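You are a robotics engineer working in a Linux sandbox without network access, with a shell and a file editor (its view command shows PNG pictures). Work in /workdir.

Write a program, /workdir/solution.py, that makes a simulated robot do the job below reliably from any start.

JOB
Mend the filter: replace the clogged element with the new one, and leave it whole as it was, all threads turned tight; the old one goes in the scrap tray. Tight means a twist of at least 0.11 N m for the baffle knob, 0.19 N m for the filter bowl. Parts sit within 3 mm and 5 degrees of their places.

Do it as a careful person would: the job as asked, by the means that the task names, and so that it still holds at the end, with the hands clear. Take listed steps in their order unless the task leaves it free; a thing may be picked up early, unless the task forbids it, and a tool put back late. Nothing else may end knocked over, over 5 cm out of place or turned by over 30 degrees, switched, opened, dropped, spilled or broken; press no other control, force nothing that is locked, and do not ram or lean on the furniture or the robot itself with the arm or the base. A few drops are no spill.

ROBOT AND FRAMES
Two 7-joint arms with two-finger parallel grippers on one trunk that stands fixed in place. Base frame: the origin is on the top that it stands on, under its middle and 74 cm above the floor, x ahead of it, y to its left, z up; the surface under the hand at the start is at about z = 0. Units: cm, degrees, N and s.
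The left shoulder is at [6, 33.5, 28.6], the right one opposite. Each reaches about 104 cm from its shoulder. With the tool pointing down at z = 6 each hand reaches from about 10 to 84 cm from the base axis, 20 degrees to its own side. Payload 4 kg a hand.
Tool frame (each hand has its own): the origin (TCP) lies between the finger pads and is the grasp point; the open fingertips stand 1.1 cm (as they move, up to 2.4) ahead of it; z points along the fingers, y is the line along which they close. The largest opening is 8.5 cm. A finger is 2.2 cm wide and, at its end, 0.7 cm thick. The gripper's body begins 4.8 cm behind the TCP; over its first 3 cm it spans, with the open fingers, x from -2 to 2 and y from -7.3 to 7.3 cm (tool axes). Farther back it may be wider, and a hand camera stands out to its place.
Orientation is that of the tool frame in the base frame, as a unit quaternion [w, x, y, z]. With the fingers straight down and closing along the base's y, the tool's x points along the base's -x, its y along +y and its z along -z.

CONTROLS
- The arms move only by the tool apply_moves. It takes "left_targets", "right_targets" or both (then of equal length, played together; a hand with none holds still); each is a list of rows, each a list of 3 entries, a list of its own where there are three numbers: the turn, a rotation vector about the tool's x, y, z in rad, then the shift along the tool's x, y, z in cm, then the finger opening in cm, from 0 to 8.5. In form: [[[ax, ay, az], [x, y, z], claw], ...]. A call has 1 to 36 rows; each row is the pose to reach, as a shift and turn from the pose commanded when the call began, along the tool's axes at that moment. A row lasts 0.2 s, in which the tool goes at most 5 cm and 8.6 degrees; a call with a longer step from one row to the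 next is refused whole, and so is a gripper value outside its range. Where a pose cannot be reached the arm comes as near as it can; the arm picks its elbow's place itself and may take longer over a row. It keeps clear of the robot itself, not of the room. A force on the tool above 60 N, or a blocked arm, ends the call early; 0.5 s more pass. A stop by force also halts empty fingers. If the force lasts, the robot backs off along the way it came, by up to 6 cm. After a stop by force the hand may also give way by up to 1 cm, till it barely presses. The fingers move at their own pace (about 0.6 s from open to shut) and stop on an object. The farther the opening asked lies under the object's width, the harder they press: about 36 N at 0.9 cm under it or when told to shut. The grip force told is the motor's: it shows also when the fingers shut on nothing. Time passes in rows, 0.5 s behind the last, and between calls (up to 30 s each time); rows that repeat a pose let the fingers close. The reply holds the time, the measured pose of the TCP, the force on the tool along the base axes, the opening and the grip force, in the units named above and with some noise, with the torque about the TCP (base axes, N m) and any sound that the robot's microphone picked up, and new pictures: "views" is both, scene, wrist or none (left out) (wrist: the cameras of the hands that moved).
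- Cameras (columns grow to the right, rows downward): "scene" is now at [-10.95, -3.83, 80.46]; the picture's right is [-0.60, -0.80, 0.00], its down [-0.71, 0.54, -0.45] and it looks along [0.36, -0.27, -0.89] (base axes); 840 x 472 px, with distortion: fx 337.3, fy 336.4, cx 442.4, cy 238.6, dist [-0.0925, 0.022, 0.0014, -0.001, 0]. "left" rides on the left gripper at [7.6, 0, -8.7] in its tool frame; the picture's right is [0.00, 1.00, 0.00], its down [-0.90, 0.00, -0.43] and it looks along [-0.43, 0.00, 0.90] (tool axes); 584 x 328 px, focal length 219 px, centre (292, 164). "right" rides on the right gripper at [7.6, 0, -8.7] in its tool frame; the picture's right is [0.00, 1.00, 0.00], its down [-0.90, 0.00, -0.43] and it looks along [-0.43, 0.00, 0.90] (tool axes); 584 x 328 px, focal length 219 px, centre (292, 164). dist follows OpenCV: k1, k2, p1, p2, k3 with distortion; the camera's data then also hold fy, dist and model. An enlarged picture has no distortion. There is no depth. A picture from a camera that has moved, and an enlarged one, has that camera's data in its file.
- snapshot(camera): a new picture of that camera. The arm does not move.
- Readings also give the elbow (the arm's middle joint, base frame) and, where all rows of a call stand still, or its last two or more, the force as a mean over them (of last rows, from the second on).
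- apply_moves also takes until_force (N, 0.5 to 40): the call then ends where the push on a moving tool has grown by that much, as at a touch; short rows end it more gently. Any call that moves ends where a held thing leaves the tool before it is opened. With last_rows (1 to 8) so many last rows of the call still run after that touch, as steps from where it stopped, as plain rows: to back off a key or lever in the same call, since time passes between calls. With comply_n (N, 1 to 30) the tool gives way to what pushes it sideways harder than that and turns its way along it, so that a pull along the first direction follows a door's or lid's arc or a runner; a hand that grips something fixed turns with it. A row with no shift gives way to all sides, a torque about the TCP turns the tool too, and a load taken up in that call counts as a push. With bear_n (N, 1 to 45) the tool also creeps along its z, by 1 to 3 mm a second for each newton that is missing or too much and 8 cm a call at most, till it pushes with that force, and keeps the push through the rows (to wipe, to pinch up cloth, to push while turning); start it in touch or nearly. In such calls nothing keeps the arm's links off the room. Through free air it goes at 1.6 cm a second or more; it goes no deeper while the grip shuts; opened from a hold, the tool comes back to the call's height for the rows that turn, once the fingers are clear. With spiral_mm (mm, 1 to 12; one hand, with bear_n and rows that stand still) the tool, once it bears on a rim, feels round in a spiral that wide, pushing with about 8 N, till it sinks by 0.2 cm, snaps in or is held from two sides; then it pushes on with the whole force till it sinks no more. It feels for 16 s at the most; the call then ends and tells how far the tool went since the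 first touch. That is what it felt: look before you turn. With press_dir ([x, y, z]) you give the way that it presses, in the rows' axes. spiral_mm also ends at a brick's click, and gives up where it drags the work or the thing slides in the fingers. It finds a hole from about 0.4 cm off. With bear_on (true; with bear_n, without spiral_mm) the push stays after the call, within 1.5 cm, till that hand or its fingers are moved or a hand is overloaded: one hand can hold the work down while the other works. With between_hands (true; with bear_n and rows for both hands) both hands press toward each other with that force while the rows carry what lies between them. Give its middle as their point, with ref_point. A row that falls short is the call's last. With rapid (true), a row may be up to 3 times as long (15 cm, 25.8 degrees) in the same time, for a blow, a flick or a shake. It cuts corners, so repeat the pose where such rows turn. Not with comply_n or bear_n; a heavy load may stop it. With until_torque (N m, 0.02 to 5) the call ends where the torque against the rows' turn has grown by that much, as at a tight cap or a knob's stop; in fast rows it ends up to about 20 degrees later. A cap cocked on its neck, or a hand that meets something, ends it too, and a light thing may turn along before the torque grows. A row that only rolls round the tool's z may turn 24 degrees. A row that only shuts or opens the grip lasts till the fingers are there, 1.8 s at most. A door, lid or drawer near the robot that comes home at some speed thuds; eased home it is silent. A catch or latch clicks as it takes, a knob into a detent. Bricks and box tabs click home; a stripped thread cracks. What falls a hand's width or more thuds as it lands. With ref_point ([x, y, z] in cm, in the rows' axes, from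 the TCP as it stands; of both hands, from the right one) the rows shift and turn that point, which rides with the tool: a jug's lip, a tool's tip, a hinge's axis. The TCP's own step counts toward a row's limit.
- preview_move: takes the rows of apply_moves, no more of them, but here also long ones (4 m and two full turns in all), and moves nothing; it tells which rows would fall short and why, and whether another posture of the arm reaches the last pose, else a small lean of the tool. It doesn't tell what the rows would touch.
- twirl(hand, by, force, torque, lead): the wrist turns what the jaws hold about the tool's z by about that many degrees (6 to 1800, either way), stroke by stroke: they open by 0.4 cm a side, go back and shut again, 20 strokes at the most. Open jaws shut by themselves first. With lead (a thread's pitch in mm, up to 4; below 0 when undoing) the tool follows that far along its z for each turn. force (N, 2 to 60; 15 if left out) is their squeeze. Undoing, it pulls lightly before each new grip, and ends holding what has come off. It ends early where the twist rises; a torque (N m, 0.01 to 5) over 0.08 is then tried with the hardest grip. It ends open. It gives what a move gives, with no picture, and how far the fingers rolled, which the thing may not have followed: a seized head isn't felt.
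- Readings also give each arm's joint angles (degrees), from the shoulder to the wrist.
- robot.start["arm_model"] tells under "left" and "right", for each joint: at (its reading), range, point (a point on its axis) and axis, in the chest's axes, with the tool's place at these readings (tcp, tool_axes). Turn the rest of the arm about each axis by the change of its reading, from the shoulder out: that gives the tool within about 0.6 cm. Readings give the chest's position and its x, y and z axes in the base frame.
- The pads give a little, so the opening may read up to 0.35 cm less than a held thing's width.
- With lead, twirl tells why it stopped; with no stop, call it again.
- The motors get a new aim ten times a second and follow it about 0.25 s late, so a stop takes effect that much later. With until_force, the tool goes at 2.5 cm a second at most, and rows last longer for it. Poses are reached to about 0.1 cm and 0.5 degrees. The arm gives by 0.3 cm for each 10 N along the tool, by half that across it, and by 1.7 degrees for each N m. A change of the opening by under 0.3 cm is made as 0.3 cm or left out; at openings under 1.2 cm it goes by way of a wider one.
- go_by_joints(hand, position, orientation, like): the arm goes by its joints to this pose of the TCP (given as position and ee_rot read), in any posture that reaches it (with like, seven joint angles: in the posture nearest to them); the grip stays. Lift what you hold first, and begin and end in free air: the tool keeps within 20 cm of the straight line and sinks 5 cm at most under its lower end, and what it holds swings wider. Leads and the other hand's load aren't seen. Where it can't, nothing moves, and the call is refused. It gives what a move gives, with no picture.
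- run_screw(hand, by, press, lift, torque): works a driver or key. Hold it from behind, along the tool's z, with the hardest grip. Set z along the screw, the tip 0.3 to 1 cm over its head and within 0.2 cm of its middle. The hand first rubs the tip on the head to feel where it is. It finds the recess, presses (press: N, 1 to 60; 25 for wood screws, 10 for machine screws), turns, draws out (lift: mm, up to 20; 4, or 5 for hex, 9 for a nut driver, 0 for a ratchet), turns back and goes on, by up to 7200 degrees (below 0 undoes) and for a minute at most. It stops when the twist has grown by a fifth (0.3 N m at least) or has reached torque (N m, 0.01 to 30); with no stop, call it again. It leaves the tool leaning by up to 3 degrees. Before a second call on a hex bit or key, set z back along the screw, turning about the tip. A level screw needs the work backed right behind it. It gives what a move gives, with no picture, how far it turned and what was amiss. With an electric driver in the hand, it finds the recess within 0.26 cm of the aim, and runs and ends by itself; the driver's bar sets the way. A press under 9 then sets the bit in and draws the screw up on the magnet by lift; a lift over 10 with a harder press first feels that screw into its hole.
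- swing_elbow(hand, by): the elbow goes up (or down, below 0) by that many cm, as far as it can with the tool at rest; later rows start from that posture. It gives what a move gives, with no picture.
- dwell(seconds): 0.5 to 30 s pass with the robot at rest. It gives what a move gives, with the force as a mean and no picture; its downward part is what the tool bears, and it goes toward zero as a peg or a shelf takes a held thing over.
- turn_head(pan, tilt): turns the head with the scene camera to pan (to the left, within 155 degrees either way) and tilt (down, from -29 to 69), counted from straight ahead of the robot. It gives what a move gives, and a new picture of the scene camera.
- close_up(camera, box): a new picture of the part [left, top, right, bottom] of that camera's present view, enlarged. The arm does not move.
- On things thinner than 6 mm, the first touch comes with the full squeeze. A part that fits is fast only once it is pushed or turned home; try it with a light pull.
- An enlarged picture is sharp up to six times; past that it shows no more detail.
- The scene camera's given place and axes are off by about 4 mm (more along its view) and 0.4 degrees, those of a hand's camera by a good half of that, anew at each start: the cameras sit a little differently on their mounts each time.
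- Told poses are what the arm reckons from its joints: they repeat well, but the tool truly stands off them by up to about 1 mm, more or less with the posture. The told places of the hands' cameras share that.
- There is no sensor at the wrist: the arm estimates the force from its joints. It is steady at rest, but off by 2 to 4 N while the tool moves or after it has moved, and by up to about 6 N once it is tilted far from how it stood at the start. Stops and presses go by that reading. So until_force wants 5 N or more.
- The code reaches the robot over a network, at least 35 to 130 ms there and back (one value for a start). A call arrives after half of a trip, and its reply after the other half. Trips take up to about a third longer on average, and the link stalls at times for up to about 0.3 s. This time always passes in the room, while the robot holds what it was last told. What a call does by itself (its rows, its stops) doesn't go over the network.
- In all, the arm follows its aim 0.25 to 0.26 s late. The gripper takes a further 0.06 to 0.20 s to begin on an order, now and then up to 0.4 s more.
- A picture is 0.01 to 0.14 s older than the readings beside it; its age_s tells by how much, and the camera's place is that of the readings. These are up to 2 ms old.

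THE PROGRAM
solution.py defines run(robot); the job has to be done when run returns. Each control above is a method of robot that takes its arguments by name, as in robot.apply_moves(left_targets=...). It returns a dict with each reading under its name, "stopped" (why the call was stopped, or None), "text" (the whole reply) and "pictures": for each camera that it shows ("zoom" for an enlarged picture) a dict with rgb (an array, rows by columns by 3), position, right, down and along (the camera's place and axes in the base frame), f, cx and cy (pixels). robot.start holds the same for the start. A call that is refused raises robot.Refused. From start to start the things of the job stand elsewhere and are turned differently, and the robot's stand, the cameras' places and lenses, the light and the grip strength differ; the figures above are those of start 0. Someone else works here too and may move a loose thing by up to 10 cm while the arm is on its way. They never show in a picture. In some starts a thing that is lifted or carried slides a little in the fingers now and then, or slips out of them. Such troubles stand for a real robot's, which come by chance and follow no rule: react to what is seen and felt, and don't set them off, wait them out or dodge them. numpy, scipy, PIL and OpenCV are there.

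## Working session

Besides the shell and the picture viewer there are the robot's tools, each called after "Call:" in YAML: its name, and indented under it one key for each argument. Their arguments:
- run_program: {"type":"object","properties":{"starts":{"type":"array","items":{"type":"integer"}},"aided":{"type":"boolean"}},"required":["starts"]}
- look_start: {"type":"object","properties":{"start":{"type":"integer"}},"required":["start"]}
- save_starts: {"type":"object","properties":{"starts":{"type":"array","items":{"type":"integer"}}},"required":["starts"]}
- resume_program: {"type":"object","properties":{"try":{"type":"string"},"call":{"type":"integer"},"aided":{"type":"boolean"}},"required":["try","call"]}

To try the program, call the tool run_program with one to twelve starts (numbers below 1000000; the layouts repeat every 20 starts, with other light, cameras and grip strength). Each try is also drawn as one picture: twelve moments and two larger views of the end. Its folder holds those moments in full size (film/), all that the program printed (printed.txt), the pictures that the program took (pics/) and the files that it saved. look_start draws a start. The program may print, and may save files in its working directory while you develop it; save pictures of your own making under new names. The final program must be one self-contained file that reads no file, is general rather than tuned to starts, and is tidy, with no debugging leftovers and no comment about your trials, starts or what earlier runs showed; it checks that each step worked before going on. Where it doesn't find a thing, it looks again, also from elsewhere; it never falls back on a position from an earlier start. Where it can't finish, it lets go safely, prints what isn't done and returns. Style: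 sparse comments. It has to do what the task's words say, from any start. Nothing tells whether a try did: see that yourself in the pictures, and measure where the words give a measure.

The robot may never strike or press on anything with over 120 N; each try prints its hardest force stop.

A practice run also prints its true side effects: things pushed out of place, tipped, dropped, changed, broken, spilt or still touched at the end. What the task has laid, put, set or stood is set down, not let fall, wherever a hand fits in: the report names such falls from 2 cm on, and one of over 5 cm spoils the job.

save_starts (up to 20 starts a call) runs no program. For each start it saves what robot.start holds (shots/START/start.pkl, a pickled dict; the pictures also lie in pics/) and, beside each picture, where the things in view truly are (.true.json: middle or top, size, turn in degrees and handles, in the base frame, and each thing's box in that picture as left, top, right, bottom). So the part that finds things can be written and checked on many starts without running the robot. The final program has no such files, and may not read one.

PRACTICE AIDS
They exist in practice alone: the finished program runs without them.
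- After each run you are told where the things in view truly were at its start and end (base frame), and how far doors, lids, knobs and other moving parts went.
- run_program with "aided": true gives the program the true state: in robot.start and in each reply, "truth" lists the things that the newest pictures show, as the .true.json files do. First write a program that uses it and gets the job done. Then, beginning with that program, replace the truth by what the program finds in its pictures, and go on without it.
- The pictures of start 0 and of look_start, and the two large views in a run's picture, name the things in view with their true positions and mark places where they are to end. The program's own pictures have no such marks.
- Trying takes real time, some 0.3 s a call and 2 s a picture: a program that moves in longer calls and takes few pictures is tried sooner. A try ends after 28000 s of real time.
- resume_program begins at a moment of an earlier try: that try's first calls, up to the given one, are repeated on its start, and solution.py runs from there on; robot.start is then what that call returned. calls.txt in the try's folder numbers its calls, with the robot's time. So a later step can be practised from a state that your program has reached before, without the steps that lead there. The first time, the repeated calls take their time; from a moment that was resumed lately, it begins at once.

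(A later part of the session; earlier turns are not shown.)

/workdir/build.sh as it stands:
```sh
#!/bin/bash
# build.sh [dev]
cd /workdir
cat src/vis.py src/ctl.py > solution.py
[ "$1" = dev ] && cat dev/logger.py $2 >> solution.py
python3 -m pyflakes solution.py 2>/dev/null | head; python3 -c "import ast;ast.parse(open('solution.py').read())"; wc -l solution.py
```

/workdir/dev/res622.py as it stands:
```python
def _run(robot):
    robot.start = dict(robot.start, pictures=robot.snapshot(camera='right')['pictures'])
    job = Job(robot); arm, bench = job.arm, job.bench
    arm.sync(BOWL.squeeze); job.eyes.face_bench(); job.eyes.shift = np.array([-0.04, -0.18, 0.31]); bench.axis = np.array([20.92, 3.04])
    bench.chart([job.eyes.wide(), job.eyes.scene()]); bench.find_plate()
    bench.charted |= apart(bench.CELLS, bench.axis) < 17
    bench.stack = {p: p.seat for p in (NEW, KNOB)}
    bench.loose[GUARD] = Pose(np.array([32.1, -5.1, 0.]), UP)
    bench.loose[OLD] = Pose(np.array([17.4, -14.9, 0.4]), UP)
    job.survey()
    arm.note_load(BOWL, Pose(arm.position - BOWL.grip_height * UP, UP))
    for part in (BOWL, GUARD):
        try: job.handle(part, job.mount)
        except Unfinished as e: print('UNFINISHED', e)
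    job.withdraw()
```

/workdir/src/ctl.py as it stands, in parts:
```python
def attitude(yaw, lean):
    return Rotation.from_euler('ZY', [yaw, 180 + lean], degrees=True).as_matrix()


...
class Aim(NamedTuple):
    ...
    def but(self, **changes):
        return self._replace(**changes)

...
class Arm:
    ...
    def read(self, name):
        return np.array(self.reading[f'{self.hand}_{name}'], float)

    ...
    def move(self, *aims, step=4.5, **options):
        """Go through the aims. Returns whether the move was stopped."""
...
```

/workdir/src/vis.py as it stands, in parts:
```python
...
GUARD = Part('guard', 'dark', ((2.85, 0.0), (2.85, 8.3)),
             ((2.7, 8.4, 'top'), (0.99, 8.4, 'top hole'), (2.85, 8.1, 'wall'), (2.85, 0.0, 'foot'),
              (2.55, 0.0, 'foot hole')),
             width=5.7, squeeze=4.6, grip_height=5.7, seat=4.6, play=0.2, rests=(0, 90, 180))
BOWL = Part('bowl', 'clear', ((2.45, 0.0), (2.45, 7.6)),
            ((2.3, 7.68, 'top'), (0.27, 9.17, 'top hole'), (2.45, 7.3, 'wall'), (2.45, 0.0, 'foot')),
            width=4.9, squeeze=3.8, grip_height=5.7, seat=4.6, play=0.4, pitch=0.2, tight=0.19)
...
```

```bash
cd /workdir && grep -h "put_on" runs/036_start622/log.txt | sed 's/j7=[^ ]* //' | cut -c1-150 | tail -9; python3 - <<'E'
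s=open('/workdir/dev/res622.py').read()
s=s.replace('''    for part in (BOWL, GUARD):''','''    way = attitude(arm.aim.yaw, 0)[:, 0] * WAY
    home = arm.aim
    def at(d, z): return home.but(x=home.x + d * way[0], y=home.y + d * way[1], z=z)
    arm.move(at(5.5, home.z), at(5.5, 14.2), step=1)
    arm.move(at(5.5 - PUSH, 14.2), step=0.3)
    arm.move(at(5.5 - PUSH, home.z), home, step=1)
    for part in (BOWL,):''')
open('/workdir/dev/res622a.py','w').write('WAY, PUSH = 1, 4\n'+s)
open('/workdir/dev/res622b.py','w').write('WAY, PUSH = -1, 7\n'+s)
E
./build.sh dev dev/res622a.py
```

```text
309 t=489.0 mount/put_on p=[21.09  3.16 17.31] yaw=-150 F=[-1.3  0.3  2. ] Tz=-0.11 w=4.79 g=29.5  
310 t=489.8 _h/mount/put_on p=[21.07  3.16 17.35] yaw=-150 F=[-1.3  0.4  2. ] Tz=-0.12 w=4.79 g=29.5  
311 t=497.6 mount/put_on/lower p=[20.99  3.1  10.6 ] yaw=-150 F=[-2.4  0.7  2.1] Tz=-0.04 w=4.79 g=29.6 {'until_force': 5} stopped in row 36 (right ha
350 t=562.3 mount/put_on/travel p=[21.08  3.06 21.92] yaw=-149 F=[-1.3  0.1  0.4] Tz=-0.11 w=5.61 g=28.3  
351 close_up mount/put_on/inspect_load/look_at/close {'camera': 'right', 'box': [195, 117, 387, 328]}
352 t=564.1 mount/put_on p=[21.14  3.09 20.04] yaw=-149 F=[-1.8  0.2  0. ] Tz=0.01 w=5.61 g=28.4  
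353 t=564.8 _h/mount/put_on p=[21.02  3.16 20.02] yaw=-149 F=[-1.1  0.2 -0.1] Tz=-0.05 w=5.61 g=28.3  
354 t=572.6 mount/put_on/lower p=[21.    3.15 12.94] yaw=-149 F=[-1.4 -0.2  1.7] Tz=-0.15 w=5.61 g=28.3 {'until_force': 5} 
355 t=576.3 mount/put_on/lower p=[20.99  3.14 10.37] yaw=-149 F=[-1.6  0.6  2. ] Tz=0.03 w=5.61 g=28.0 {'until_force': 5} stopped in row 16 (right han
1502 solution.py
```

Call:
resume_program:
  try: "035_start622"
  call: 359
  aided: true

```text
start 622: the program ran to its end; ended at 680 s after 79 calls; force stops 0; side effects: none; picture: runs/043_start622/film.png
truly, at the start (base frame, cm): new element middle [12.1, 15.9, 1.8], turned -77.0 degrees; filter bowl middle [21.0, 3.0, 9.2], turned -90.0 degrees; bowl guard middle [21.0, 3.0, 8.8], turned -90.0 degrees; scrap tray top [17.6, -14.5, 0.4], turned -85.0 degrees; leaflet middle [51.4, 10.2, 13.3], turned -73.0 degrees; push-in bulb middle [40.5, 38.1, 3.2], turned -90.0 degrees; socket sleeve middle [34.4, 37.8, 1.3], turned -90.0 degrees; push-in bulb middle [40.5, 43.9, 3.2], turned -90.0 degrees; socket sleeve middle [34.1, 43.6, 1.3], turned -90.0 degrees; push-in bulb middle [40.5, 49.7, 3.2], turned -90.0 degrees; spacer ring middle [28.2, 44.1, 0.5], turned -90.0 degrees; socket sleeve middle [33.8, 49.4, 1.3], turned -90.0 degrees; scrap tray middle [17.6, -14.5, 1.4], turned -85.0 degrees
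truly, at the end (base frame, cm): swirl ring middle [21.0, 3.0, 5.3], turned -90.0 degrees; new element middle [21.0, 3.1, 7.8], turned 107.0 degrees; baffle knob middle [21.0, 3.0, 10.4], turned 157.0 degrees; filter bowl middle [21.0, 3.0, 9.2], turned -28.0 degrees; bowl guard middle [32.1, -5.1, 4.2], turned -90.0 degrees; clogged element middle [17.4, -14.9, 2.2], turned -90.0 degrees; scrap tray top [17.6, -14.5, 0.4], turned -85.0 degrees; scrap tray middle [17.6, -14.5, 1.4], turned -85.0 degrees; leaflet middle [51.4, 10.2, 13.3], turned -73.0 degrees; push-in bulb middle [40.5, 55.5, 3.2], turned -90.0 degrees; push-in bulb middle [40.5, 49.7, 3.2], turned -90.0 degrees; push-in bulb middle [40.5, 43.9, 3.2], turned -90.0 degrees; socket sleeve middle [33.5, 55.2, 1.3], turned -90.0 degrees; socket sleeve middle [33.8, 49.4, 1.3], turned -90.0 degrees; pendant stem middle [29.0, 67.0, 11.6], turned -90.0 degrees; leaflet middle [56.9, 65.0, 13.3], turned -90.0 degrees
The bowl: it has pivoted in the fingers.
The bowl: it had to be set down for a new grip.
time 679.9
```

```bash
cd /workdir && ./build.sh dev dev/res622b.py
```

```text
1502 solution.py
```

Call:
resume_program:
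  try: "035_start622"
  call: 359
  aided: true

```text
start 622: the program ran to its end; ended at 794 s after 129 calls; force stops 0; side effects: none; picture: runs/044_start622/film.png
truly, at the start (base frame, cm): new element middle [12.1, 15.9, 1.8], turned -77.0 degrees; filter bowl middle [21.0, 3.0, 9.2], turned -90.0 degrees; bowl guard middle [21.0, 3.0, 8.8], turned -90.0 degrees; scrap tray top [17.6, -14.5, 0.4], turned -85.0 degrees; leaflet middle [51.4, 10.2, 13.3], turned -73.0 degrees; push-in bulb middle [40.5, 38.1, 3.2], turned -90.0 degrees; socket sleeve middle [34.4, 37.8, 1.3], turned -90.0 degrees; push-in bulb middle [40.5, 43.9, 3.2], turned -90.0 degrees; socket sleeve middle [34.1, 43.6, 1.3], turned -90.0 degrees; push-in bulb middle [40.5, 49.7, 3.2], turned -90.0 degrees; spacer ring middle [28.2, 44.1, 0.5], turned -90.0 degrees; socket sleeve middle [33.8, 49.4, 1.3], turned -90.0 degrees; scrap tray middle [17.6, -14.5, 1.4], turned -85.0 degrees
truly, at the end (base frame, cm): swirl ring middle [21.0, 3.0, 5.3], turned -90.0 degrees; new element middle [21.0, 3.1, 7.8], turned 107.0 degrees; baffle knob middle [21.0, 3.0, 10.4], turned 157.0 degrees; filter bowl middle [21.0, 3.0, 9.2], turned -117.0 degrees; bowl guard middle [32.1, -5.1, 4.2], turned -90.0 degrees; clogged element middle [17.4, -14.9, 2.2], turned -90.0 degrees; scrap tray top [17.6, -14.5, 0.4], turned -85.0 degrees; scrap tray middle [17.6, -14.5, 1.4], turned -85.0 degrees; leaflet middle [51.4, 10.2, 13.3], turned -73.0 degrees; push-in bulb middle [40.5, 55.5, 3.2], turned -90.0 degrees; push-in bulb middle [40.5, 49.7, 3.2], turned -90.0 degrees; push-in bulb middle [40.5, 43.9, 3.2], turned -90.0 degrees; socket sleeve middle [33.5, 55.2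, 1.3], turned -90.0 degrees; socket sleeve middle [33.8, 49.4, 1.3], turned -90.0 degrees; pendant stem middle [29.0, 67.0, 11.6], turned -90.0 degrees; leaflet middle [56.9, 65.0, 13.3], turned -90.0 degrees
The bowl: it has pivoted in the fingers.
The bowl: it had to be set down for a new grip.
The bowl: it had to be set down for a new grip.
The bowl: it does not go on.
time 794.1
```

```bash
cd /workdir && for r in 043 044; do echo "--- $r"; sed 's/j7=[^ ]* //' runs/${r}_start622/log.txt | grep -n "PRINT\|CHOSE\|inspect\|put_on\|set_down\|FIT bowl" | grep -v "tilt=90.0 moved" | cut -c1-175 | awk 'BEGIN{n=0} /FIT/{n++; if(n>3) next} !/FIT/{n=0} {print}' | head -75; done
```

```text
--- 043
12:12 t=564.3 mount/put_on/travel p=[20.92  3.06 19.39] yaw=-150 F=[-0.8  1.  -0.3] Tz=-0.08 w=4.76 g=29.8  
13:13 close_up mount/put_on/inspect_load/look_at/close {'camera': 'right', 'box': [198, 118, 388, 328]}
14:   FIT bowl foot=[21.02  3.08 13.56] tilt=2.4 moved=[ 0.12  0.   -0.13] score=0.34 fill=0.97 err=[ 0.06  0.06 -0.26] ttilt=29 tyaw=-30.0
15:14 snapshot mount/put_on/inspect_load/wide {'camera': 'right'}
16:   FIT bowl foot=[17.85  1.34 18.58] tilt=108.1 moved=[ 0.18  0.15 -0.48] score=0.40 fill=0.87 err=[ 0.83  0.62 -1.24] ttilt=29 tyaw=-30.0
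17:   FIT bowl foot=[18.43  1.6  18.53] tilt=93.1 moved=[0.76 0.41 0.79] score=0.41 fill=0.85 err=[ 1.59  0.99 -0.12] ttilt=29 tyaw=-30.0
18:   FIT bowl foot=[18.44  1.72 17.82] tilt=56.1 moved=[0.39 0.3  1.33] score=0.44 fill=0.85 err=[0.94 0.71 1.98] ttilt=29 tyaw=-30.0
27:15 close_up mount/put_on/inspect_load/look_at/close {'camera': 'right', 'box': [222, 120, 362, 327]}
28:   FIT bowl foot=[21.91  3.65 13.98] tilt=36.4 moved=[ 0.03 -0.05  0.06] score=0.51 fill=0.98 err=[-1.24 -0.62 -0.73] ttilt=29 tyaw=-30.0
29:16 close_up mount/put_on/inspect_load/look_at/close {'camera': 'right', 'box': [205, 118, 379, 328]}
30:   FIT bowl foot=[21.85  3.7  13.99] tilt=34.9 moved=[-0.47 -0.24 -1.71] score=0.46 fill=0.99 err=[-1.22 -0.53 -0.65] ttilt=29 tyaw=-30.0
31:17 close_up mount/put_on/inspect_load/look_at/close {'camera': 'right', 'box': [225, 122, 358, 328]}
32:   FIT bowl foot=[21.97  3.75 13.83] tilt=40.9 moved=[-0.11 -0.09 -0.31] score=0.49 fill=0.98 err=[-1.43 -0.66 -1.11] ttilt=29 tyaw=-30.0
33:PRINT The bowl: it has pivoted in the fingers.
35:19 close_up recover/inspect_load/look_at/close {'camera': 'right', 'box': [223, 121, 363, 328]}
36:   FIT bowl foot=[21.89  3.67 15.97] tilt=36.4 moved=[-0.06  0.07 -0.07] score=0.52 fill=1.00 err=[-1.26 -0.61 -0.74] ttilt=29 tyaw=-30.0
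40:23 t=582.7 park/set_down/travel p=[14.02 16.27  8.66] yaw=-150 F=[-2.2  0.  -1.5] Tz=-0.07 w=4.76 g=29.5  
41:24 close_up park/set_down/inspect_load/look_at/close {'camera': 'right', 'box': [225, 102, 361, 328]}
42:   FIT bowl foot=[12.   15.2   3.54] tilt=0.5 moved=[-0.05  0.02 -0.07] score=0.49 fill=1.00 err=[-1.42 -0.74  0.22] ttilt=7 tyaw=-27.0
43:25 t=584.0 mount/park/set_down p=[14.01 16.25  8.66] yaw=-150 F=[-2.2  0.1 -1.6] Tz=-0.06 w=4.76 g=29.9  
44:26 t=587.5 mount/park/set_down/lower p=[13.98 16.24  5.61] yaw=-150 F=[-1.8  1.1  2.1] Tz=0.05 w=4.76 g=29.6 {'until_force': 5} stopped in row 14 (right hand): the force on
45:27 t=588.2 mount/park/set_down/lower p=[13.98 16.13  6.13] yaw=-150 F=[-2.   1.2 -0.4] Tz=0.12 w=4.76 g=28.5  
46:28 t=589.7 mount/park/set_down/lower p=[13.96 16.13  5.61] yaw=-150 F=[-1.9  1.1  0.7] Tz=0.1 w=4.76 g=29.4 {'until_force': 5} stopped in row 5 (right hand): the force on t
47:29 t=591.0 mount/park/set_down/let_go p=[13.97 16.13  5.61] yaw=-150 F=[-1.8  1.3  0.5] Tz=0.11 w=6.09 g=0.1  
48:30 t=592.8 mount/park/set_down p=[13.97 16.13 13.59] yaw=-150 F=[-2.5  1.3 -1. ] Tz=0.12 w=6.09 g=0.1  
51:   FIT bowl foot=[12.74 15.5   0.  ] tilt=0.0 moved=[0.74 0.5  0.  ] score=0.60 fill=0.93 err=[-0.06  0.1  -0.01] ttilt=0 tyaw=-27.0
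52:   FIT bowl foot=[12.74 15.5   0.  ] tilt=0.0 moved=[ 0.14 -0.1   0.  ] score=0.60 fill=0.93 err=[-0.06  0.1  -0.01] ttilt=0 tyaw=-27.0
53:   CHOSE (array([12.74, 15.5 ,  0.  ]), 0, 0, 0.6)
54:PRINT The bowl: it had to be set down for a new grip.
65:   FIT bowl foot=[12.69 15.51  0.  ] tilt=0.0 moved=[-0.11 -0.09  0.  ] score=0.61 fill=0.97 err=[-0.11  0.11 -0.01] ttilt=0 tyaw=-27.0
66:   FIT bowl foot=[12.69 15.51  0.  ] tilt=0.0 moved=[ 0.19 -0.09  0.  ] score=0.61 fill=0.97 err=[-0.11  0.11 -0.01] ttilt=0 tyaw=-27.0
67:   CHOSE (array([12.69, 15.51,  0.  ]), 0, 0, 0.61)
72:50 close_up pick_up/inspect_load/look_at/close {'camera': 'right', 'box': [198, 119, 388, 328]}
73:   FIT bowl foot=[12.64 15.59  3.03] tilt=0.1 moved=[-0.04  0.06  0.06] score=0.53 fill=0.94 err=[-0.17  0.1   0.01] ttilt=0 tyaw=-27.0
74:53 t=617.4 mount/put_on/travel p=[20.99  3.05 19.38] yaw=-150 F=[-2.2  1.   0.6] Tz=-0.06 w=4.76 g=29.9  
75:54 close_up mount/put_on/inspect_load/look_at/close {'camera': 'right', 'box': [198, 118, 388, 328]}
76:   FIT bowl foot=[21.01  3.06 13.71] tilt=0.3 moved=[-0.    0.03  0.06] score=0.57 fill=0.93 err=[-0.1   0.08 -0.01] ttilt=0 tyaw=-27.0
77:55 t=619.3 mount/put_on p=[20.98  3.05 17.5 ] yaw=-150 F=[-2.3  1.3  0.9] Tz=0.06 w=4.76 g=29.6  
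78:56 t=620.2 _h/mount/put_on p=[20.89  3.04 17.52] yaw=-150 F=[-2.1  1.2  0.6] Tz=0.07 w=4.76 g=29.5  
79:57 t=628.0 mount/put_on/lower p=[20.89  3.05 10.75] yaw=-150 F=[-1.9  0.4  2.4] Tz=-0.09 w=4.76 g=29.6 {'until_force': 5} stopped in row 36 (right hand): the force on the t
101:   FIT bowl foot=[20.88  3.1   4.63] tilt=0.0 moved=[-0.04  0.06 -0.67] score=0.67 fill=0.82 err=[-0.12  0.1   0.02] ttilt=0 tyaw=-28.0
--- 044
12:12 t=566.5 mount/put_on/travel p=[20.88  3.07 19.39] yaw=-150 F=[ 0.2  1.8 -0.5] Tz=-0.07 w=4.73 g=28.4  
13:13 close_up mount/put_on/inspect_load/look_at/close {'camera': 'right', 'box': [198, 118, 388, 328]}
14:   FIT bowl foot=[21.08  3.15 14.21] tilt=0.4 moved=[0.22 0.05 0.52] score=0.27 fill=0.78 err=[ 0.5   0.33 -0.1 ] ttilt=79 tyaw=-53.0
15:14 snapshot mount/put_on/inspect_load/wide {'camera': 'right'}
16:   FIT bowl foot=[17.47  1.13 18.72] tilt=102.5 moved=[-0.15 -0.08 -0.33] score=0.46 fill=0.73 err=[ 0.75  0.55 -1.18] ttilt=79 tyaw=-53.0
17:   FIT bowl foot=[16.66  0.74 17.96] tilt=78.0 moved=[-0.96 -0.49  0.23] score=0.56 fill=0.98 err=[-0.04  0.15  0.01] ttilt=79 tyaw=-53.0
18:   FIT bowl foot=[16.68  0.74 17.94] tilt=77.5 moved=[-1.32 -0.71  1.44] score=0.55 fill=0.98 err=[-0.03  0.15  0.03] ttilt=79 tyaw=-53.0
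27:15 close_up mount/put_on/inspect_load/look_at/close {'camera': 'right', 'box': [214, 130, 368, 328]}
28:   FIT bowl foot=[22.93  4.31 19.45] tilt=104.5 moved=[ 0.01 -0.   -0.03] score=0.58 fill=0.98 err=[-1.53 -0.68 -0.6 ] ttilt=79 tyaw=-53.0
29:16 close_up mount/put_on/inspect_load/look_at/close {'camera': 'right', 'box': [203, 106, 378, 328]}
30:   FIT bowl foot=[16.6   0.72 17.97] tilt=78.5 moved=[-0.06 -0.02  0.01] score=0.53 fill=0.98 err=[-0.09  0.14 -0.02] ttilt=79 tyaw=-53.0
31:17 close_up mount/put_on/inspect_load/look_at/close {'camera': 'right', 'box': [203, 106, 379, 328]}
32:   FIT bowl foot=[16.65  0.74 17.96] tilt=78.0 moved=[-0.03  0.    0.02] score=0.53 fill=0.98 err=[-0.05  0.16  0.01] ttilt=79 tyaw=-53.0
33:PRINT The bowl: it has pivoted in the fingers.
35:19 close_up recover/inspect_load/look_at/close {'camera': 'right', 'box': [216, 130, 370, 328]}
36:   FIT bowl foot=[22.93  4.31 21.5 ] tilt=104.6 moved=[-0.01  0.09 -0.01] score=0.59 fill=0.98 err=[-1.52 -0.69 -0.56] ttilt=79 tyaw=-53.0
40:22 preview set_down/plan_placing/choose/<genexpr> right hand would fall short: row 6 (row 6: the arm would meet the robot's body; short by 0.0 cm and 16.0 degrees; no clear
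41:24 t=586.2 park/set_down/travel p=[13.42 15.43  6.54] yaw=-165 F=[-1.2  1.7  0.4] Tz=0.07 w=4.73 g=27.4  
42:25 close_up park/set_down/inspect_load/look_at/close {'camera': 'right', 'box': [217, 123, 369, 328]}
43:   FIT bowl foot=[15.64 16.09  5.98] tilt=89.9 moved=[-0.03  0.05 -0.01] score=0.60 fill=0.98 err=[-1.78 -0.29 -0.11] ttilt=93 tyaw=-77.0
44:26 t=587.6 mount/park/set_down p=[13.41 15.43  6.56] yaw=-165 F=[-1.3  1.7  0.4] Tz=0.07 w=4.73 g=27.9  
45:27 t=591.6 mount/park/set_down/lower p=[13.4  15.52  2.98] yaw=-165 F=[-1.4  0.8  1.2] Tz=0.07 w=4.73 g=28.0 {'until_force': 5} stopped in row 17 (right hand): the force on
46:28 t=592.8 mount/park/set_down/let_go p=[13.41 15.52  2.96] yaw=-165 F=[-1.3  1.5  0.8] Tz=0.08 w=6.15 g=0.0  
47:29 t=595.0 mount/park/set_down p=[13.38 15.53 13.59] yaw=-165 F=[-0.9  1.3 -0.5] Tz=0.08 w=6.15 g=0.1  
52:   CHOSE (array([ 8.24, 14.21,  2.45]), 90, 15, 0.48)
53:PRINT The bowl: it had to be set down for a new grip.
67:   CHOSE (array([ 8.24, 14.16,  2.45]), 90, 15, 0.48)
73:50 close_up pick_up/inspect_load/look_at/close {'camera': 'right', 'box': [190, 59, 396, 284]}
74:   FIT bowl foot=[ 8.1  14.21  5.47] tilt=90.1 moved=[-0.07  0.05 -0.02] score=0.60 fill=0.92 err=[-0.16  0.07  0.06] ttilt=90 tyaw=-75.0
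78:54 t=625.9 park/set_down/travel p=[33.3  10.34  7.91] yaw=150 F=[-4.5 -0.2 -0.2] Tz=0.29 w=4.76 g=27.7  
79:55 close_up park/set_down/inspect_load/look_at/close {'camera': 'right', 'box': [190, 90, 396, 285]}
80:   FIT bowl foot=[33.97  9.97  3.55] tilt=0.1 moved=[-0.04  0.05  0.02] score=0.61 fill=0.93 err=[-0.04  0.08 -0.06] ttilt=0 tyaw=-86.0
81:56 t=627.2 mount/park/set_down p=[33.28 10.35  7.91] yaw=150 F=[-4.5 -0.2 -0.1] Tz=0.3 w=4.76 g=27.3  
82:57 t=631.2 mount/park/set_down/lower p=[33.27 10.34  4.38] yaw=150 F=[-3.8 -1.   0. ] Tz=0.33 w=4.76 g=27.4 {'until_force': 5} stopped in row 18 (right hand): the force on 
83:58 t=632.4 mount/park/set_down/let_go p=[33.27 10.34  4.38] yaw=150 F=[-3.6 -0.7 -0.5] Tz=0.34 w=6.09 g=0.0  
84:59 t=634.3 mount/park/set_down p=[33.26 10.41 13.57] yaw=150 F=[-4.1  0.3  0.6] Tz=0.3 w=6.09 g=0.0  
87:   FIT bowl foot=[33.94  9.96  0.  ] tilt=0.0 moved=[-0.06 -0.04  0.  ] score=0.63 fill=0.95 err=[-0.06  0.16 -0.01] ttilt=0 tyaw=-86.0
88:   FIT bowl foot=[33.94  9.96  0.  ] tilt=0.0 moved=[-0.06  0.26  0.  ] score=0.63 fill=0.95 err=[-0.06  0.16 -0.01] ttilt=0 tyaw=-86.0
89:   CHOSE (array([33.94,  9.96,  0.  ]), 0, 0, 0.63)
90:PRINT The bowl: it had to be set down for a new grip.
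101:   FIT bowl foot=[33.91  9.92  0.  ] tilt=0.0 moved=[-0.09 -0.08  0.  ] score=0.63 fill=0.94 err=[-0.09  0.12 -0.01] ttilt=0 tyaw=-86.0
102:   FIT bowl foot=[33.91  9.92  0.  ] tilt=0.0 moved=[-0.09  0.22  0.  ] score=0.63 fill=0.94 err=[-0.09  0.12 -0.01] ttilt=0 tyaw=-86.0
103:   CHOSE (array([33.91,  9.92,  0.  ]), 0, 0, 0.63)
108:79 close_up pick_up/inspect_load/look_at/close {'camera': 'right', 'box': [198, 119, 389, 328]}
109:   FIT bowl foot=[33.87  9.96  3.14] tilt=0.1 moved=[-0.06  0.05  0.07] score=0.58 fill=0.91 err=[-0.14  0.07  0.03] ttilt=0 tyaw=-86.0
110:82 t=659.2 mount/put_on/travel p=[20.78  3.11 19.41] yaw=-150 F=[-1.3  1.2 -0.3] Tz=-0.03 w=4.76 g=30.3  
111:83 close_up mount/put_on/inspect_load/look_at/close {'camera': 'right', 'box': [198, 119, 388, 328]}
112:   FIT bowl foot=[20.81  3.12 13.75] tilt=0.4 moved=[-0.02  0.03  0.04] score=0.58 fill=0.93 err=[-0.11  0.05  0.04] ttilt=1 tyaw=-116.0
113:84 t=661.0 mount/put_on p=[20.86  3.16 17.4 ] yaw=-150 F=[-1.6  1.1  0.3] Tz=-0.03 w=4.76 g=29.5  
114:85 t=661.8 _h/mount/put_on p=[20.88  3.01 17.49] yaw=-150 F=[-1.5  1.8 -0.2] Tz=0.02 w=4.76 g=29.4  
115:86 t=669.1 mount/put_on/lower p=[20.91  3.02 11.23] yaw=-150 F=[-1.1 -0.2  1.4] Tz=0.06 w=4.76 g=30.0 {'until_force': 5} stopped in row 34 (right hand): the force on the t
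116:87 t=669.9 mount/put_on/lower p=[20.86  2.91 11.75] yaw=-150 F=[-1.4  0.8  0.3] Tz=0.06 w=4.76 g=29.8  
117:88 t=671.3 mount/put_on/lower p=[20.9   3.02 11.27] yaw=-150 F=[-1.4  2.4  1.2] Tz=-0.06 w=4.76 g=29.0 {'until_force': 5} stopped in row 4 (right hand): the force on the t
118:89 t=688.4 _h/mount/put_on p=[20.85  3.04 11.18] yaw=-152 F=[ -8.4 -14.3  12.2] Tz=-0.11 w=4.76 g=30.0 {'bear_n': 8, 'spiral_mm': 4}  the right tool went since the first t
119:90 t=689.5 mount/put_on/lower p=[20.86  3.03 11.18] yaw=-152 F=[-2.   0.3 -0.1] Tz=-0.06 w=4.76 g=30.0 {'until_force': 5} stopped in row 3 (right hand): the force on the t
120:91 t=690.3 mount/put_on/lower p=[20.88  3.07 11.72] yaw=-150 F=[-2.   0.2  0.3] Tz=-0.06 w=4.76 g=30.0  
121:92 t=691.6 mount/put_on/lower p=[20.86  3.03 11.23] yaw=-150 F=[-2.3  0.6  1.6] Tz=0.05 w=4.76 g=28.8 {'until_force': 5} stopped in row 4 (right hand): the force on the to
122:93 t=708.6 _h/mount/put_on p=[20.85  3.01 11.19] yaw=-150 F=[-6.2 12.5  5.8] Tz=0.04 w=4.76 g=29.8 {'bear_n': 8, 'spiral_mm': 4}  the right tool went since the first touch
123:94 t=709.7 mount/put_on/lower p=[20.85  3.01 11.19] yaw=-150 F=[-2.   1.2  1. ] Tz=-0.04 w=4.76 g=30.0 {'until_force': 5} stopped in row 3 (right hand): the force on the t
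124:95 t=710.6 mount/put_on/lower p=[20.86  2.99 11.71] yaw=-150 F=[-2.6  1.5 -0.5] Tz=0.01 w=4.76 g=29.5  
125:96 t=712.2 mount/put_on/lower p=[20.88  3.01 11.18] yaw=-150 F=[-1.9  0.6  1.2] Tz=-0.01 w=4.76 g=29.3 {'until_force': 5} stopped in row 5 (right hand): the force on the t
126:97 t=729.3 _h/mount/put_on p=[20.87  3.01 11.14] yaw=-150 F=[-6.5  2.7  8.7] Tz=-0.01 w=4.76 g=29.6 {'bear_n': 8, 'spiral_mm': 4}  the right tool went since the first touc
127:PRINT The bowl: it does not go on.
129:99 close_up recover/inspect_load/look_at/close {'camera': 'right', 'box': [198, 119, 388, 328]}
130:   FIT bowl foot=[21.17  2.77 12.98] tilt=0.1 moved=[ 0.02  0.04 -0.37] score=0.61 fill=0.91 err=[-0.13  0.07  0.06] ttilt=0 tyaw=-116.0
131:102 t=733.4 mount/put_on/travel p=[21.15  2.71 19.34] yaw=-150 F=[-1.9  0.8 -1.1] Tz=-0.02 w=4.76 g=29.8  
132:103 t=734.2 mount/put_on/travel p=[20.86  2.95 19.8 ] yaw=-150 F=[-1.4  0.3  0.1] Tz=-0.11 w=4.76 g=29.4  
133:104 close_up mount/put_on/inspect_load/look_at/close {'camera': 'right', 'box': [202, 117, 385, 328]}
134:   FIT bowl foot=[20.89  3.01 13.71] tilt=0.2 moved=[-0.02  0.05 -0.02] score=0.60 fill=0.95 err=[-0.11  0.03 -0.01] ttilt=0 tyaw=-116.0
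135:105 t=736.0 mount/put_on p=[20.85  2.98 17.93] yaw=-150 F=[-2.3  2.   0.6] Tz=0.04 w=4.76 g=29.9  
136:106 t=736.7 _h/mount/put_on p=[20.88  3.04 17.89] yaw=-150 F=[-2.3  1.3  0.4] Tz=0.02 w=4.76 g=29.8  
137:107 t=744.5 mount/put_on/lower p=[20.89  3.01 11.17] yaw=-150 F=[-3.   1.5  2.1] Tz=-0.1 w=4.76 g=29.8 {'until_force': 5} stopped in row 36 (right hand): the force on the 
159:   FIT bowl foot=[20.89  3.09  4.62] tilt=0.0 moved=[-0.03  0.05 -0.68] score=0.67 fill=0.82 err=[-0.11  0.09  0.  ] ttilt=0 tyaw=-117.0
```

```bash
cd /workdir && ./build.sh && cp solution.py dev/solution_v9.py && cp src/ctl.py dev/ctl_v9.py && cp src/vis.py dev/vis_v9.py && for s in 3 4 5; do python3 dev/mock.py $s 0.01 | tail -2 | cut -c1-120; done; awk 'length>120' solution.py; grep -c "practice only" solution.py
```

```text
1413 solution.py
The filter is mended.
626.8176403038952 384 {'clogg': ([31.0, -19.0, 0.4], None), 'knob': ([21.0, -2.0, 9.6], 1), 'bowl': ([21.0, -2.0, 4.6], 
The filter is mended.
598.455537920226 359 {'clogg': ([31.0, -19.0, 0.4], None), 'knob': ([21.0, -2.0, 9.6], 1), 'bowl': ([21.0, -2.0, 4.6], 1
The filter is mended.
642.7170763817726 400 {'clogg': ([31.0, -19.0, 0.4], None), 'knob': ([21.0, -2.0, 9.6], 1), 'bowl': ([21.0, -2.0, 4.6], 
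0
```

Call:
run_program:
  starts: [630,631,632,633,634,635,636,637,638,639]

```text
start 630: the program ran to its end; ended at 577 s after 356 calls; force stops 0; side effects: none; picture: runs/045_start630/film.png
truly, at the start (base frame, cm): new element middle [8.5, -3.3, 1.8], turned -42.0 degrees; filter bowl middle [21.0, -2.0, 9.2], turned -90.0 degrees; bowl guard middle [21.0, -2.0, 8.8], turned -90.0 degrees; scrap tray top [31.0, -19.4, 0.4], turned -108.0 degrees; scrap tray middle [31.0, -19.4, 1.4], turned -108.0 degrees; leaflet middle [54.1, -3.9, 13.3], turned -95.0 degrees; push-in bulb middle [40.5, 33.1, 3.2], turned -90.0 degrees
truly, at the end (base frame, cm): swirl ring middle [21.0, -2.0, 5.3], turned -90.0 degrees; baffle knob middle [21.0, -2.0, 10.4], turned 159.0 degrees; filter bowl middle [21.0, -2.0, 9.2], turned -22.0 degrees; bowl guard middle [21.0, -2.0, 8.8], turned -92.0 degrees; clogged element middle [30.9, -19.1, 2.2], turned -90.0 degrees; scrap tray top [31.0, -19.4, 0.4], turned -108.0 degrees; scrap tray middle [31.0, -19.4, 1.4], turned -108.0 degrees; leaflet middle [54.1, -3.9, 13.3], turned -95.0 degrees; push-in bulb middle [40.5, 50.5, 3.2], turned -90.0 degrees; push-in bulb middle [40.5, 44.7, 3.2], turned -90.0 degrees; pendant stem middle [29.0, 62.0, 11.6], turned -90.0 degrees; socket sleeve middle [33.5, 50.2, 1.3], turned -90.0 degrees; leaflet middle [56.9, 60.0, 13.3], turned -90.0 degrees; socket sleeve middle [33.8, 44.4, 1.3], turned -90.0 degrees; push-in bulb middle [40.5, 38.9, 3.2], turned -90.0 degrees; spacer ring middle [25.5, 50.5, 0.5], turned -90.0 degrees
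The filter is mended.

start 631: the program ran to its end; ended at 610 s after 358 calls; force stops 0; side effects: none; picture: runs/045_start631/film.png
truly, at the start (base frame, cm): new element middle [17.7, 10.1, 1.8], turned -106.0 degrees; baffle knob middle [26.0, -2.0, 10.4], turned -90.0 degrees; filter bowl middle [26.0, -2.0, 9.2], turned -90.0 degrees; bowl guard middle [26.0, -2.0, 8.8], turned -90.0 degrees; scrap tray top [25.9, -19.8, 0.4], turned -94.0 degrees; leaflet middle [54.6, 1.4, 13.3], turned -85.0 degrees; scrap tray middle [25.9, -19.8, 1.4], turned -94.0 degrees; push-in bulb middle [45.5, 33.1, 3.2], turned -90.0 degrees; socket sleeve middle [39.4, 32.8, 1.3], turned -90.0 degrees
truly, at the end (base frame, cm): swirl ring middle [26.0, -2.0, 5.3], turned -90.0 degrees; new element middle [26.0, -2.0, 7.8], turned -105.0 degrees; baffle knob middle [26.0, -2.0, 10.4], turned -124.0 degrees; filter bowl middle [26.0, -2.0, 9.2], turned -19.0 degrees; bowl guard middle [26.0, -2.0, 8.8], turned -93.0 degrees; clogged element middle [25.3, -20.0, 2.2], turned -89.0 degrees; scrap tray top [25.9, -19.8, 0.4], turned -94.0 degrees; scrap tray middle [25.9, -19.8, 1.4], turned -94.0 degrees; leaflet middle [54.6, 1.4, 13.3], turned -85.0 degrees; pendant stem middle [34.0, 62.0, 11.6], turned -90.0 degrees; push-in bulb middle [45.5, 50.5, 3.2], turned -90.0 degrees; socket sleeve middle [38.5, 50.2, 1.3], turned -90.0 degrees; push-in bulb middle [45.5, 44.7, 3.2], turned -90.0 degrees; spacer ring middle [30.5, 50.5, 0.5], turned -90.0 degrees; socket sleeve middle [38.8, 44.4, 1.3], turned -90.0 degrees; spacer ring middle [31.6, 44.8, 0.5], turned -90.0 degrees
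The filter is mended.

start 632: the program ran to its end; ended at 590 s after 361 calls; force stops 0; side effects: none; picture: runs/045_start632/film.png
truly, at the start (base frame, cm): new element middle [8.4, 6.9, 1.8], turned -177.0 degrees; filter bowl middle [26.0, -2.0, 9.2], turned -90.0 degrees; bowl guard middle [26.0, -2.0, 8.8], turned -90.0 degrees; scrap tray top [37.3, 6.1, 0.4], turned 108.0 degrees; leaflet middle [58.3, -9.3, 13.3], turned -81.0 degrees; push-in bulb middle [45.5, 33.1, 3.2], turned -90.0 degrees; scrap tray middle [37.3, 6.1, 1.4], turned 108.0 degrees; socket sleeve middle [39.4, 32.8, 1.3], turned -90.0 degrees; push-in bulb middle [45.5, 38.9, 3.2], turned -90.0 degrees; socket sleeve middle [39.1, 38.6, 1.3], turned -90.0 degrees; spacer ring middle [33.2, 39.1, 0.5], turned -90.0 degrees; push-in bulb middle [45.5, 44.7, 3.2], turned -90.0 degrees; socket sleeve middle [38.8, 44.4, 1.3], turned -90.0 degrees; spacer ring middle [31.6, 44.8, 0.5], turned -90.0 degrees
truly, at the end (base frame, cm): swirl ring middle [26.0, -2.0, 5.3], turned -90.0 degrees; new element middle [26.1, -2.0, 7.8], turned -177.0 degrees; baffle knob middle [26.0, -2.0, 10.4], turned -121.0 degrees; filter bowl middle [26.0, -2.0, 9.2], turned -18.0 degrees; bowl guard middle [26.0, -2.0, 8.8], turned -91.0 degrees; clogged element middle [37.5, 6.5, 2.2], turned -90.0 degrees; scrap tray top [37.3, 6.1, 0.4], turned 108.0 degrees; scrap tray middle [37.3, 6.1, 1.4], turned 108.0 degrees; leaflet middle [58.3, -9.3, 13.3], turned -81.0 degrees; pendant stem middle [34.0, 62.0, 11.6], turned -90.0 degrees; push-in bulb middle [45.5, 50.5, 3.2], turned -90.0 degrees; socket sleeve middle [38.5, 50.2, 1.3], turned -90.0 degrees; push-in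 bulb middle [45.5, 44.7, 3.2], turned -90.0 degrees; spacer ring middle [30.5, 50.5, 0.5], turned -90.0 degrees; socket sleeve middle [38.8, 44.4, 1.3], turned -90.0 degrees; spacer ring middle [31.6, 44.8, 0.5], turned -90.0 degrees
The filter is mended.

start 633: the program ran to its end; ended at 570 s after 351 calls; force stops 0; side effects: none; picture: runs/045_start633/film.png
truly, at the start (base frame, cm): new element middle [31.2, 6.0, 1.8], turned 7.0 degrees; baffle knob middle [21.0, 3.0, 10.4], turned -90.0 degrees; filter bowl middle [21.0, 3.0, 9.2], turned -90.0 degrees; bowl guard middle [21.0, 3.0, 8.8], turned -90.0 degrees; scrap tray top [21.4, -21.5, 0.4], turned -128.0 degrees; leaflet middle [48.4, -0.7, 13.3], turned -84.0 degrees; scrap tray middle [21.4, -21.5, 1.4], turned -128.0 degrees
truly, at the end (base frame, cm): new element middle [21.0, 3.0, 7.8], turned 75.0 degrees; baffle knob middle [21.0, 3.0, 10.4], turned 121.0 degrees; filter bowl middle [21.0, 3.0, 9.2], turned -28.0 degrees; bowl guard middle [21.0, 3.0, 8.8], turned -90.0 degrees; clogged element middle [20.1, -22.1, 2.2], turned -106.0 degrees; scrap tray top [21.4, -21.5, 0.4], turned -128.0 degrees; leaflet middle [48.4, -0.7, 13.3], turned -84.0 degrees; scrap tray middle [21.4, -21.5, 1.4], turned -128.0 degrees; push-in bulb middle [40.5, 55.5, 3.2], turned -90.0 degrees; push-in bulb middle [40.5, 49.7, 3.2], turned -90.0 degrees; push-in bulb middle [40.5, 43.9, 3.2], turned -90.0 degrees; socket sleeve middle [33.5, 55.2, 1.3], turned -90.0 degrees; socket sleeve middle [33.8, 49.4, 1.3], turned -90.0 degrees; pendant stem middle [29.0, 67.0, 11.6], turned -90.0 degrees; leaflet middle [56.9, 65.0, 13.3], turned -90.0 degrees; socket sleeve middle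 [34.1, 43.6, 1.3], turned -90.0 degrees
The filter is mended.

start 634: the program ran to its end; ended at 582 s after 346 calls; force stops 0; side effects: none; picture: runs/045_start634/film.png
truly, at the start (base frame, cm): new element middle [30.2, -2.9, 1.8], turned 152.0 degrees; filter bowl middle [21.0, -12.0, 9.2], turned -90.0 degrees; bowl guard middle [21.0, -12.0, 8.8], turned -90.0 degrees; scrap tray top [26.4, -27.6, 0.4], turned -69.0 degrees; leaflet middle [51.3, -23.0, 13.3], turned -98.0 degrees; scrap tray middle [26.4, -27.6, 1.4], turned -69.0 degrees; push-in bulb middle [40.5, 23.1, 3.2], turned -90.0 degrees
truly, at the end (base frame, cm): new element middle [21.0, -11.9, 7.8], turned 92.0 degrees; baffle knob middle [21.0, -12.0, 10.4], turned 164.0 degrees; filter bowl middle [21.0, -12.0, 9.2], turned -18.0 degrees; bowl guard middle [21.0, -12.0, 8.8], turned -91.0 degrees; clogged element middle [26.5, -27.2, 2.2], turned -89.0 degrees; scrap tray top [26.4, -27.6, 0.4], turned -69.0 degrees; scrap tray middle [26.4, -27.6, 1.4], turned -69.0 degrees; leaflet middle [51.3, -23.0, 13.3], turned -98.0 degrees; pendant stem middle [29.0, 52.0, 11.6], turned -90.0 degrees; leaflet middle [56.9, 50.0, 13.3], turned -90.0 degrees; push-in bulb middle [40.5, 40.5, 3.2], turned -90.0 degrees; socket sleeve middle [33.5, 40.2, 1.3], turned -90.0 degrees; socket cross middle [32.5, 68.0, 1.7], turned -45.0 degrees; push-in bulb middle [40.5, 34.7, 3.2], turned -90.0 degrees; spacer ring middle [25.5, 40.5, 0.5], turned -90.0 degrees; socket sleeve middle [33.8, 34.4, 1.3], turned -90.0 degrees
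The filter is mended.

start 635: the program ran to its end; ended at 610 s after 376 calls; force stops 0; side effects: none; picture: runs/045_start635/film.png
truly, at the start (base frame, cm): new element middle [29.7, -1.6, 1.8], turned -130.0 degrees; filter bowl middle [21.0, 3.0, 9.2], turned -90.0 degrees; bowl guard middle [21.0, 3.0, 8.8], turned -90.0 degrees; scrap tray top [19.5, -13.1, 0.4], turned -108.0 degrees; leaflet middle [48.2, 4.8, 13.3], turned -94.0 degrees; push-in bulb middle [40.5, 38.1, 3.2], turned -90.0 degrees; socket sleeve middle [34.4, 37.8, 1.3], turned -90.0 degrees; scrap tray middle [19.5, -13.1, 1.4], turned -108.0 degrees
truly, at the end (base frame, cm): new element middle [21.0, 2.9, 7.8], turned -144.0 degrees; baffle knob middle [21.0, 3.0, 10.4], turned 151.0 degrees; filter bowl middle [21.0, 3.0, 9.2], turned -26.0 degrees; bowl guard middle [21.0, 3.0, 8.8], turned -91.0 degrees; clogged element middle [19.7, -13.0, 2.2], turned -103.0 degrees; scrap tray top [19.5, -13.1, 0.4], turned -108.0 degrees; scrap tray middle [19.5, -13.1, 1.4], turned -108.0 degrees; leaflet middle [48.2, 4.8, 13.3], turned -94.0 degrees; push-in bulb middle [40.5, 55.5, 3.2], turned -90.0 degrees; push-in bulb middle [40.5, 49.7, 3.2], turned -90.0 degrees; push-in bulb middle [40.5, 43.9, 3.2], turned -90.0 degrees; socket sleeve middle [33.5, 55.2, 1.3], turned -90.0 degrees; socket sleeve middle [33.8, 49.4, 1.3], turned -90.0 degrees; pendant stem middle [29.0, 67.0, 11.6], turned -90.0 degrees; leaflet middle [56.9, 65.0, 13.3], turned -90.0 degrees; socket sleeve middle [34.1, 43.6, 1.3], turned -90.0 degrees
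The new element: it slipped out of the fingers.
The filter is mended.

start 636: the program ran to its end; ended at 603 s after 358 calls; force stops 0; side effects: none; picture: runs/045_start636/film.png
truly, at the start (base frame, cm): swirl ring middle [26.0, -2.0, 5.3], turned -90.0 degrees; new element middle [32.7, 5.6, 1.8], turned 122.0 degrees; baffle knob middle [26.0, -2.0, 10.4], turned -90.0 degrees; filter bowl middle [26.0, -2.0, 9.2], turned -90.0 degrees; bowl guard middle [26.0, -2.0, 8.8], turned -90.0 degrees; clogged element middle [26.0, -2.0, 7.8], turned -90.0 degrees; scrap tray top [26.0, -26.1, 0.4], turned -106.0 degrees; scrap tray middle [26.0, -26.1, 1.4], turned -106.0 degrees; leaflet middle [54.4, -3.5, 13.3], turned -82.0 degrees; push-in bulb middle [45.5, 33.1, 3.2], turned -90.0 degrees; socket sleeve middle [39.4, 32.8, 1.3], turned -90.0 degrees; push-in bulb middle [45.5, 38.9, 3.2], turned -90.0 degrees; socket sleeve middle [39.1, 38.6, 1.3], turned -90.0 degrees
truly, at the end (base frame, cm): swirl ring middle [26.0, -2.0, 5.3], turned -90.0 degrees; new element middle [26.0, -2.0, 7.8], turned 122.0 degrees; baffle knob middle [26.0, -2.0, 10.4], turned 160.0 degrees; filter bowl middle [26.0, -2.0, 9.2], turned -21.0 degrees; bowl guard middle [26.0, -2.0, 8.8], turned -91.0 degrees; clogged element middle [25.7, -26.1, 2.2], turned -91.0 degrees; scrap tray top [26.0, -26.1, 0.4], turned -106.0 degrees; leaflet middle [54.4, -3.5, 13.3], turned -82.0 degrees; scrap tray middle [26.0, -26.1, 1.4], turned -106.0 degrees; pendant stem middle [34.0, 62.0, 11.6], turned -90.0 degrees; push-in bulb middle [45.5, 50.5, 3.2], turned -90.0 degrees; socket sleeve middle [38.5, 50.2, 1.3], turned -90.0 degrees; push-in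 bulb middle [45.5, 44.7, 3.2], turned -90.0 degrees; spacer ring middle [30.5, 50.5, 0.5], turned -90.0 degrees; socket sleeve middle [38.8, 44.4, 1.3], turned -90.0 degrees; spacer ring middle [31.6, 44.8, 0.5], turned -90.0 degrees
The filter is mended.

start 637: the program ran to its end; ended at 555 s after 338 calls; force stops 0; side effects: none; picture: runs/045_start637/film.png
truly, at the start (base frame, cm): new element middle [26.2, 10.1, 1.8], turned -75.0 degrees; filter bowl middle [26.0, -2.0, 9.2], turned -90.0 degrees; bowl guard middle [26.0, -2.0, 8.8], turned -90.0 degrees; scrap tray top [15.7, -7.5, 0.4], turned -90.0 degrees; leaflet middle [54.8, 2.6, 13.3], turned -75.0 degrees; push-in bulb middle [45.5, 33.1, 3.2], turned -90.0 degrees; socket sleeve middle [39.4, 32.8, 1.3], turned -90.0 degrees; push-in bulb middle [45.5, 38.9, 3.2], turned -90.0 degrees; socket sleeve middle [39.1, 38.6, 1.3], turned -90.0 degrees; spacer ring middle [33.2, 39.1, 0.5], turned -90.0 degrees; push-in bulb middle [45.5, 44.7, 3.2], turned -90.0 degrees; socket sleeve middle [38.8, 44.4, 1.3], turned -90.0 degrees; scrap tray middle [15.7, -7.5, 1.4], turned -90.0 degrees; spacer ring middle [31.6, 44.8, 0.5], turned -90.0 degrees; push-in bulb middle [45.5, 50.5, 3.2], turned -90.0 degrees
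truly, at the end (base frame, cm): swirl ring middle [26.0, -2.0, 5.3], turned -90.0 degrees; new element middle [25.9, -2.0, 7.8], turned -90.0 degrees; baffle knob middle [26.0, -2.0, 10.4], turned 134.0 degrees; filter bowl middle [26.0, -2.0, 9.2], turned -19.0 degrees; bowl guard middle [26.0, -2.0, 8.8], turned -91.0 degrees; clogged element middle [16.1, -7.7, 2.2], turned -120.0 degrees; scrap tray top [15.7, -7.5, 0.4], turned -90.0 degrees; scrap tray middle [15.7, -7.5, 1.4], turned -90.0 degrees; leaflet middle [54.8, 2.6, 13.3], turned -75.0 degrees; pendant stem middle [34.0, 62.0, 11.6], turned -90.0 degrees; push-in bulb middle [45.5, 50.5, 3.2], turned -90.0 degrees; socket sleeve middle [38.5, 50.2, 1.3], turned -90.0 degrees; push-in bulb middle [45.5, 44.7, 3.2], turned -90.0 degrees; spacer ring middle [30.5, 50.5, 0.5], turned -90.0 degrees; socket sleeve middle [38.8, 44.4, 1.3], turned -90.0 degrees; spacer ring middle [31.6, 44.8, 0.5], turned -90.0 degrees
The filter is mended.

start 638: the program ran to its end; ended at 780 s after 493 calls; force stops 0; side effects: pendant sleeve was pushed out of place; picture: runs/045_start638/film.png
truly, at the start (base frame, cm): new element middle [27.9, 9.4, 1.8], turned 144.0 degrees; baffle knob middle [16.0, -2.0, 10.4], turned -90.0 degrees; filter bowl middle [16.0, -2.0, 9.2], turned -90.0 degrees; bowl guard middle [16.0, -2.0, 8.8], turned -90.0 degrees; scrap tray top [21.0, -21.3, 0.4], turned -101.0 degrees; leaflet middle [47.2, -3.4, 13.3], turned -75.0 degrees; scrap tray middle [21.0, -21.3, 1.4], turned -101.0 degrees
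truly, at the end (base frame, cm): swirl ring middle [16.0, -1.9, 5.3], turned -128.0 degrees; new element middle [16.0, -1.9, 7.8], turned 52.0 degrees; baffle knob middle [23.0, -10.0, 0.8], turned -74.0 degrees; filter bowl middle [27.4, -1.9, 4.6], turned -17.0 degrees; bowl guard middle [16.3, 13.3, 4.2], turned -90.0 degrees; clogged element middle [19.6, -22.4, 2.2], turned -88.0 degrees; scrap tray top [21.0, -21.3, 0.4], turned -101.0 degrees; socket sleeve middle [16.0, -2.2, 10.9], turned -3.0 degrees; scrap tray middle [21.0, -21.3, 1.4], turned -101.0 degrees; leaflet middle [47.2, -3.4, 13.3], turned -75.0 degrees; leaflet middle [51.9, 60.0, 13.3], turned -90.0 degrees; push-in bulb middle [35.5, 50.5, 3.2], turned -90.0 degrees; push-in bulb middle [35.5, 44.7, 3.2], turned -90.0 degrees; socket sleeve middle [28.5, 50.2, 1.3], turned -90.0 degrees; pendant stem middle [24.0, 62.0, 11.6], turned -90.0 degrees; push-in bulb middle [35.5, 38.9, 3.2], turned -90.0 degrees
The knob: it does not turn tight.
The knob: it does not come unscrewed.
The knob: it does not come unscrewed.
The knob: it does not come unscrewed.
The knob: it does not come unscrewed.
The knob: it does not come unscrewed.
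The knob: it does not come unscrewed.
The knob: it does not come unscrewed.
The knob: it does not come unscrewed.
The knob: it does not come unscrewed.
The knob: it does not come unscrewed.
The knob: it does not come unscrewed.
The knob: it does not come unscrewed.
The knob: it does not come unscrewed.
The knob: it does not come unscrewed.
The knob: it does not come unscrewed.
The knob: it does not come unscrewed.
The knob: it does not come unscrewed.
Stopped: the knob keeps giving trouble. Not done: screw on the knob, screw on the bowl, put back the guard, scrap the clogged element.

start 639: the program ran to its end; ended at 568 s after 340 calls; force stops 0; side effects: none; picture: runs/045_start639/film.png
truly, at the start (base frame, cm): new element middle [30.1, 15.2, 1.8], turned 180.0 degrees; filter bowl middle [21.0, 3.0, 9.2], turned -90.0 degrees; bowl guard middle [21.0, 3.0, 8.8], turned -90.0 degrees; scrap tray top [28.1, -15.8, 0.4], turned -92.0 degrees; leaflet middle [55.4, 0.8, 13.3], turned -84.0 degrees; push-in bulb middle [40.5, 38.1, 3.2], turned -90.0 degrees; scrap tray middle [28.1, -15.8, 1.4], turned -92.0 degrees; socket sleeve middle [34.4, 37.8, 1.3], turned -90.0 degrees; push-in bulb middle [40.5, 43.9, 3.2], turned -90.0 degrees; socket sleeve middle [34.1, 43.6, 1.3], turned -90.0 degrees; push-in bulb middle [40.5, 49.7, 3.2], turned -90.0 degrees; spacer ring middle [28.2, 44.1, 0.5], turned -90.0 degrees; socket sleeve middle [33.8, 49.4, 1.3], turned -90.0 degrees; push-in bulb middle [40.5, 55.5, 3.2], turned -90.0 degrees; spacer ring middle [26.6, 49.8, 0.5], turned -90.0 degrees
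truly, at the end (base frame, cm): swirl ring middle [21.0, 3.0, 5.3], turned -90.0 degrees; new element middle [21.0, 3.0, 7.8], turned 180.0 degrees; baffle knob middle [21.0, 3.0, 10.4], turned 161.0 degrees; filter bowl middle [21.0, 3.0, 9.2], turned -28.0 degrees; bowl guard middle [21.0, 3.0, 8.8], turned -91.0 degrees; clogged element middle [28.4, -15.7, 2.2], turned -90.0 degrees; scrap tray top [28.1, -15.8, 0.4], turned -92.0 degrees; scrap tray middle [28.1, -15.8, 1.4], turned -92.0 degrees; push-in bulb middle [40.5, 55.5, 3.2], turned -90.0 degrees; push-in bulb middle [40.5, 49.7, 3.2], turned -90.0 degrees; leaflet middle [55.4, 0.8, 13.3], turned -84.0 degrees; push-in bulb middle [40.5, 43.9, 3.2], turned -90.0 degrees; socket sleeve middle [33.5, 55.2, 1.3], turned -90.0 degrees; socket sleeve middle [33.8, 49.4, 1.3], turned -90.0 degrees; pendant stem middle [29.0, 67.0, 11.6], turned -90.0 degrees; leaflet middle [56.9, 65.0, 13.3], turned -90.0 degrees
The filter is mended.
```

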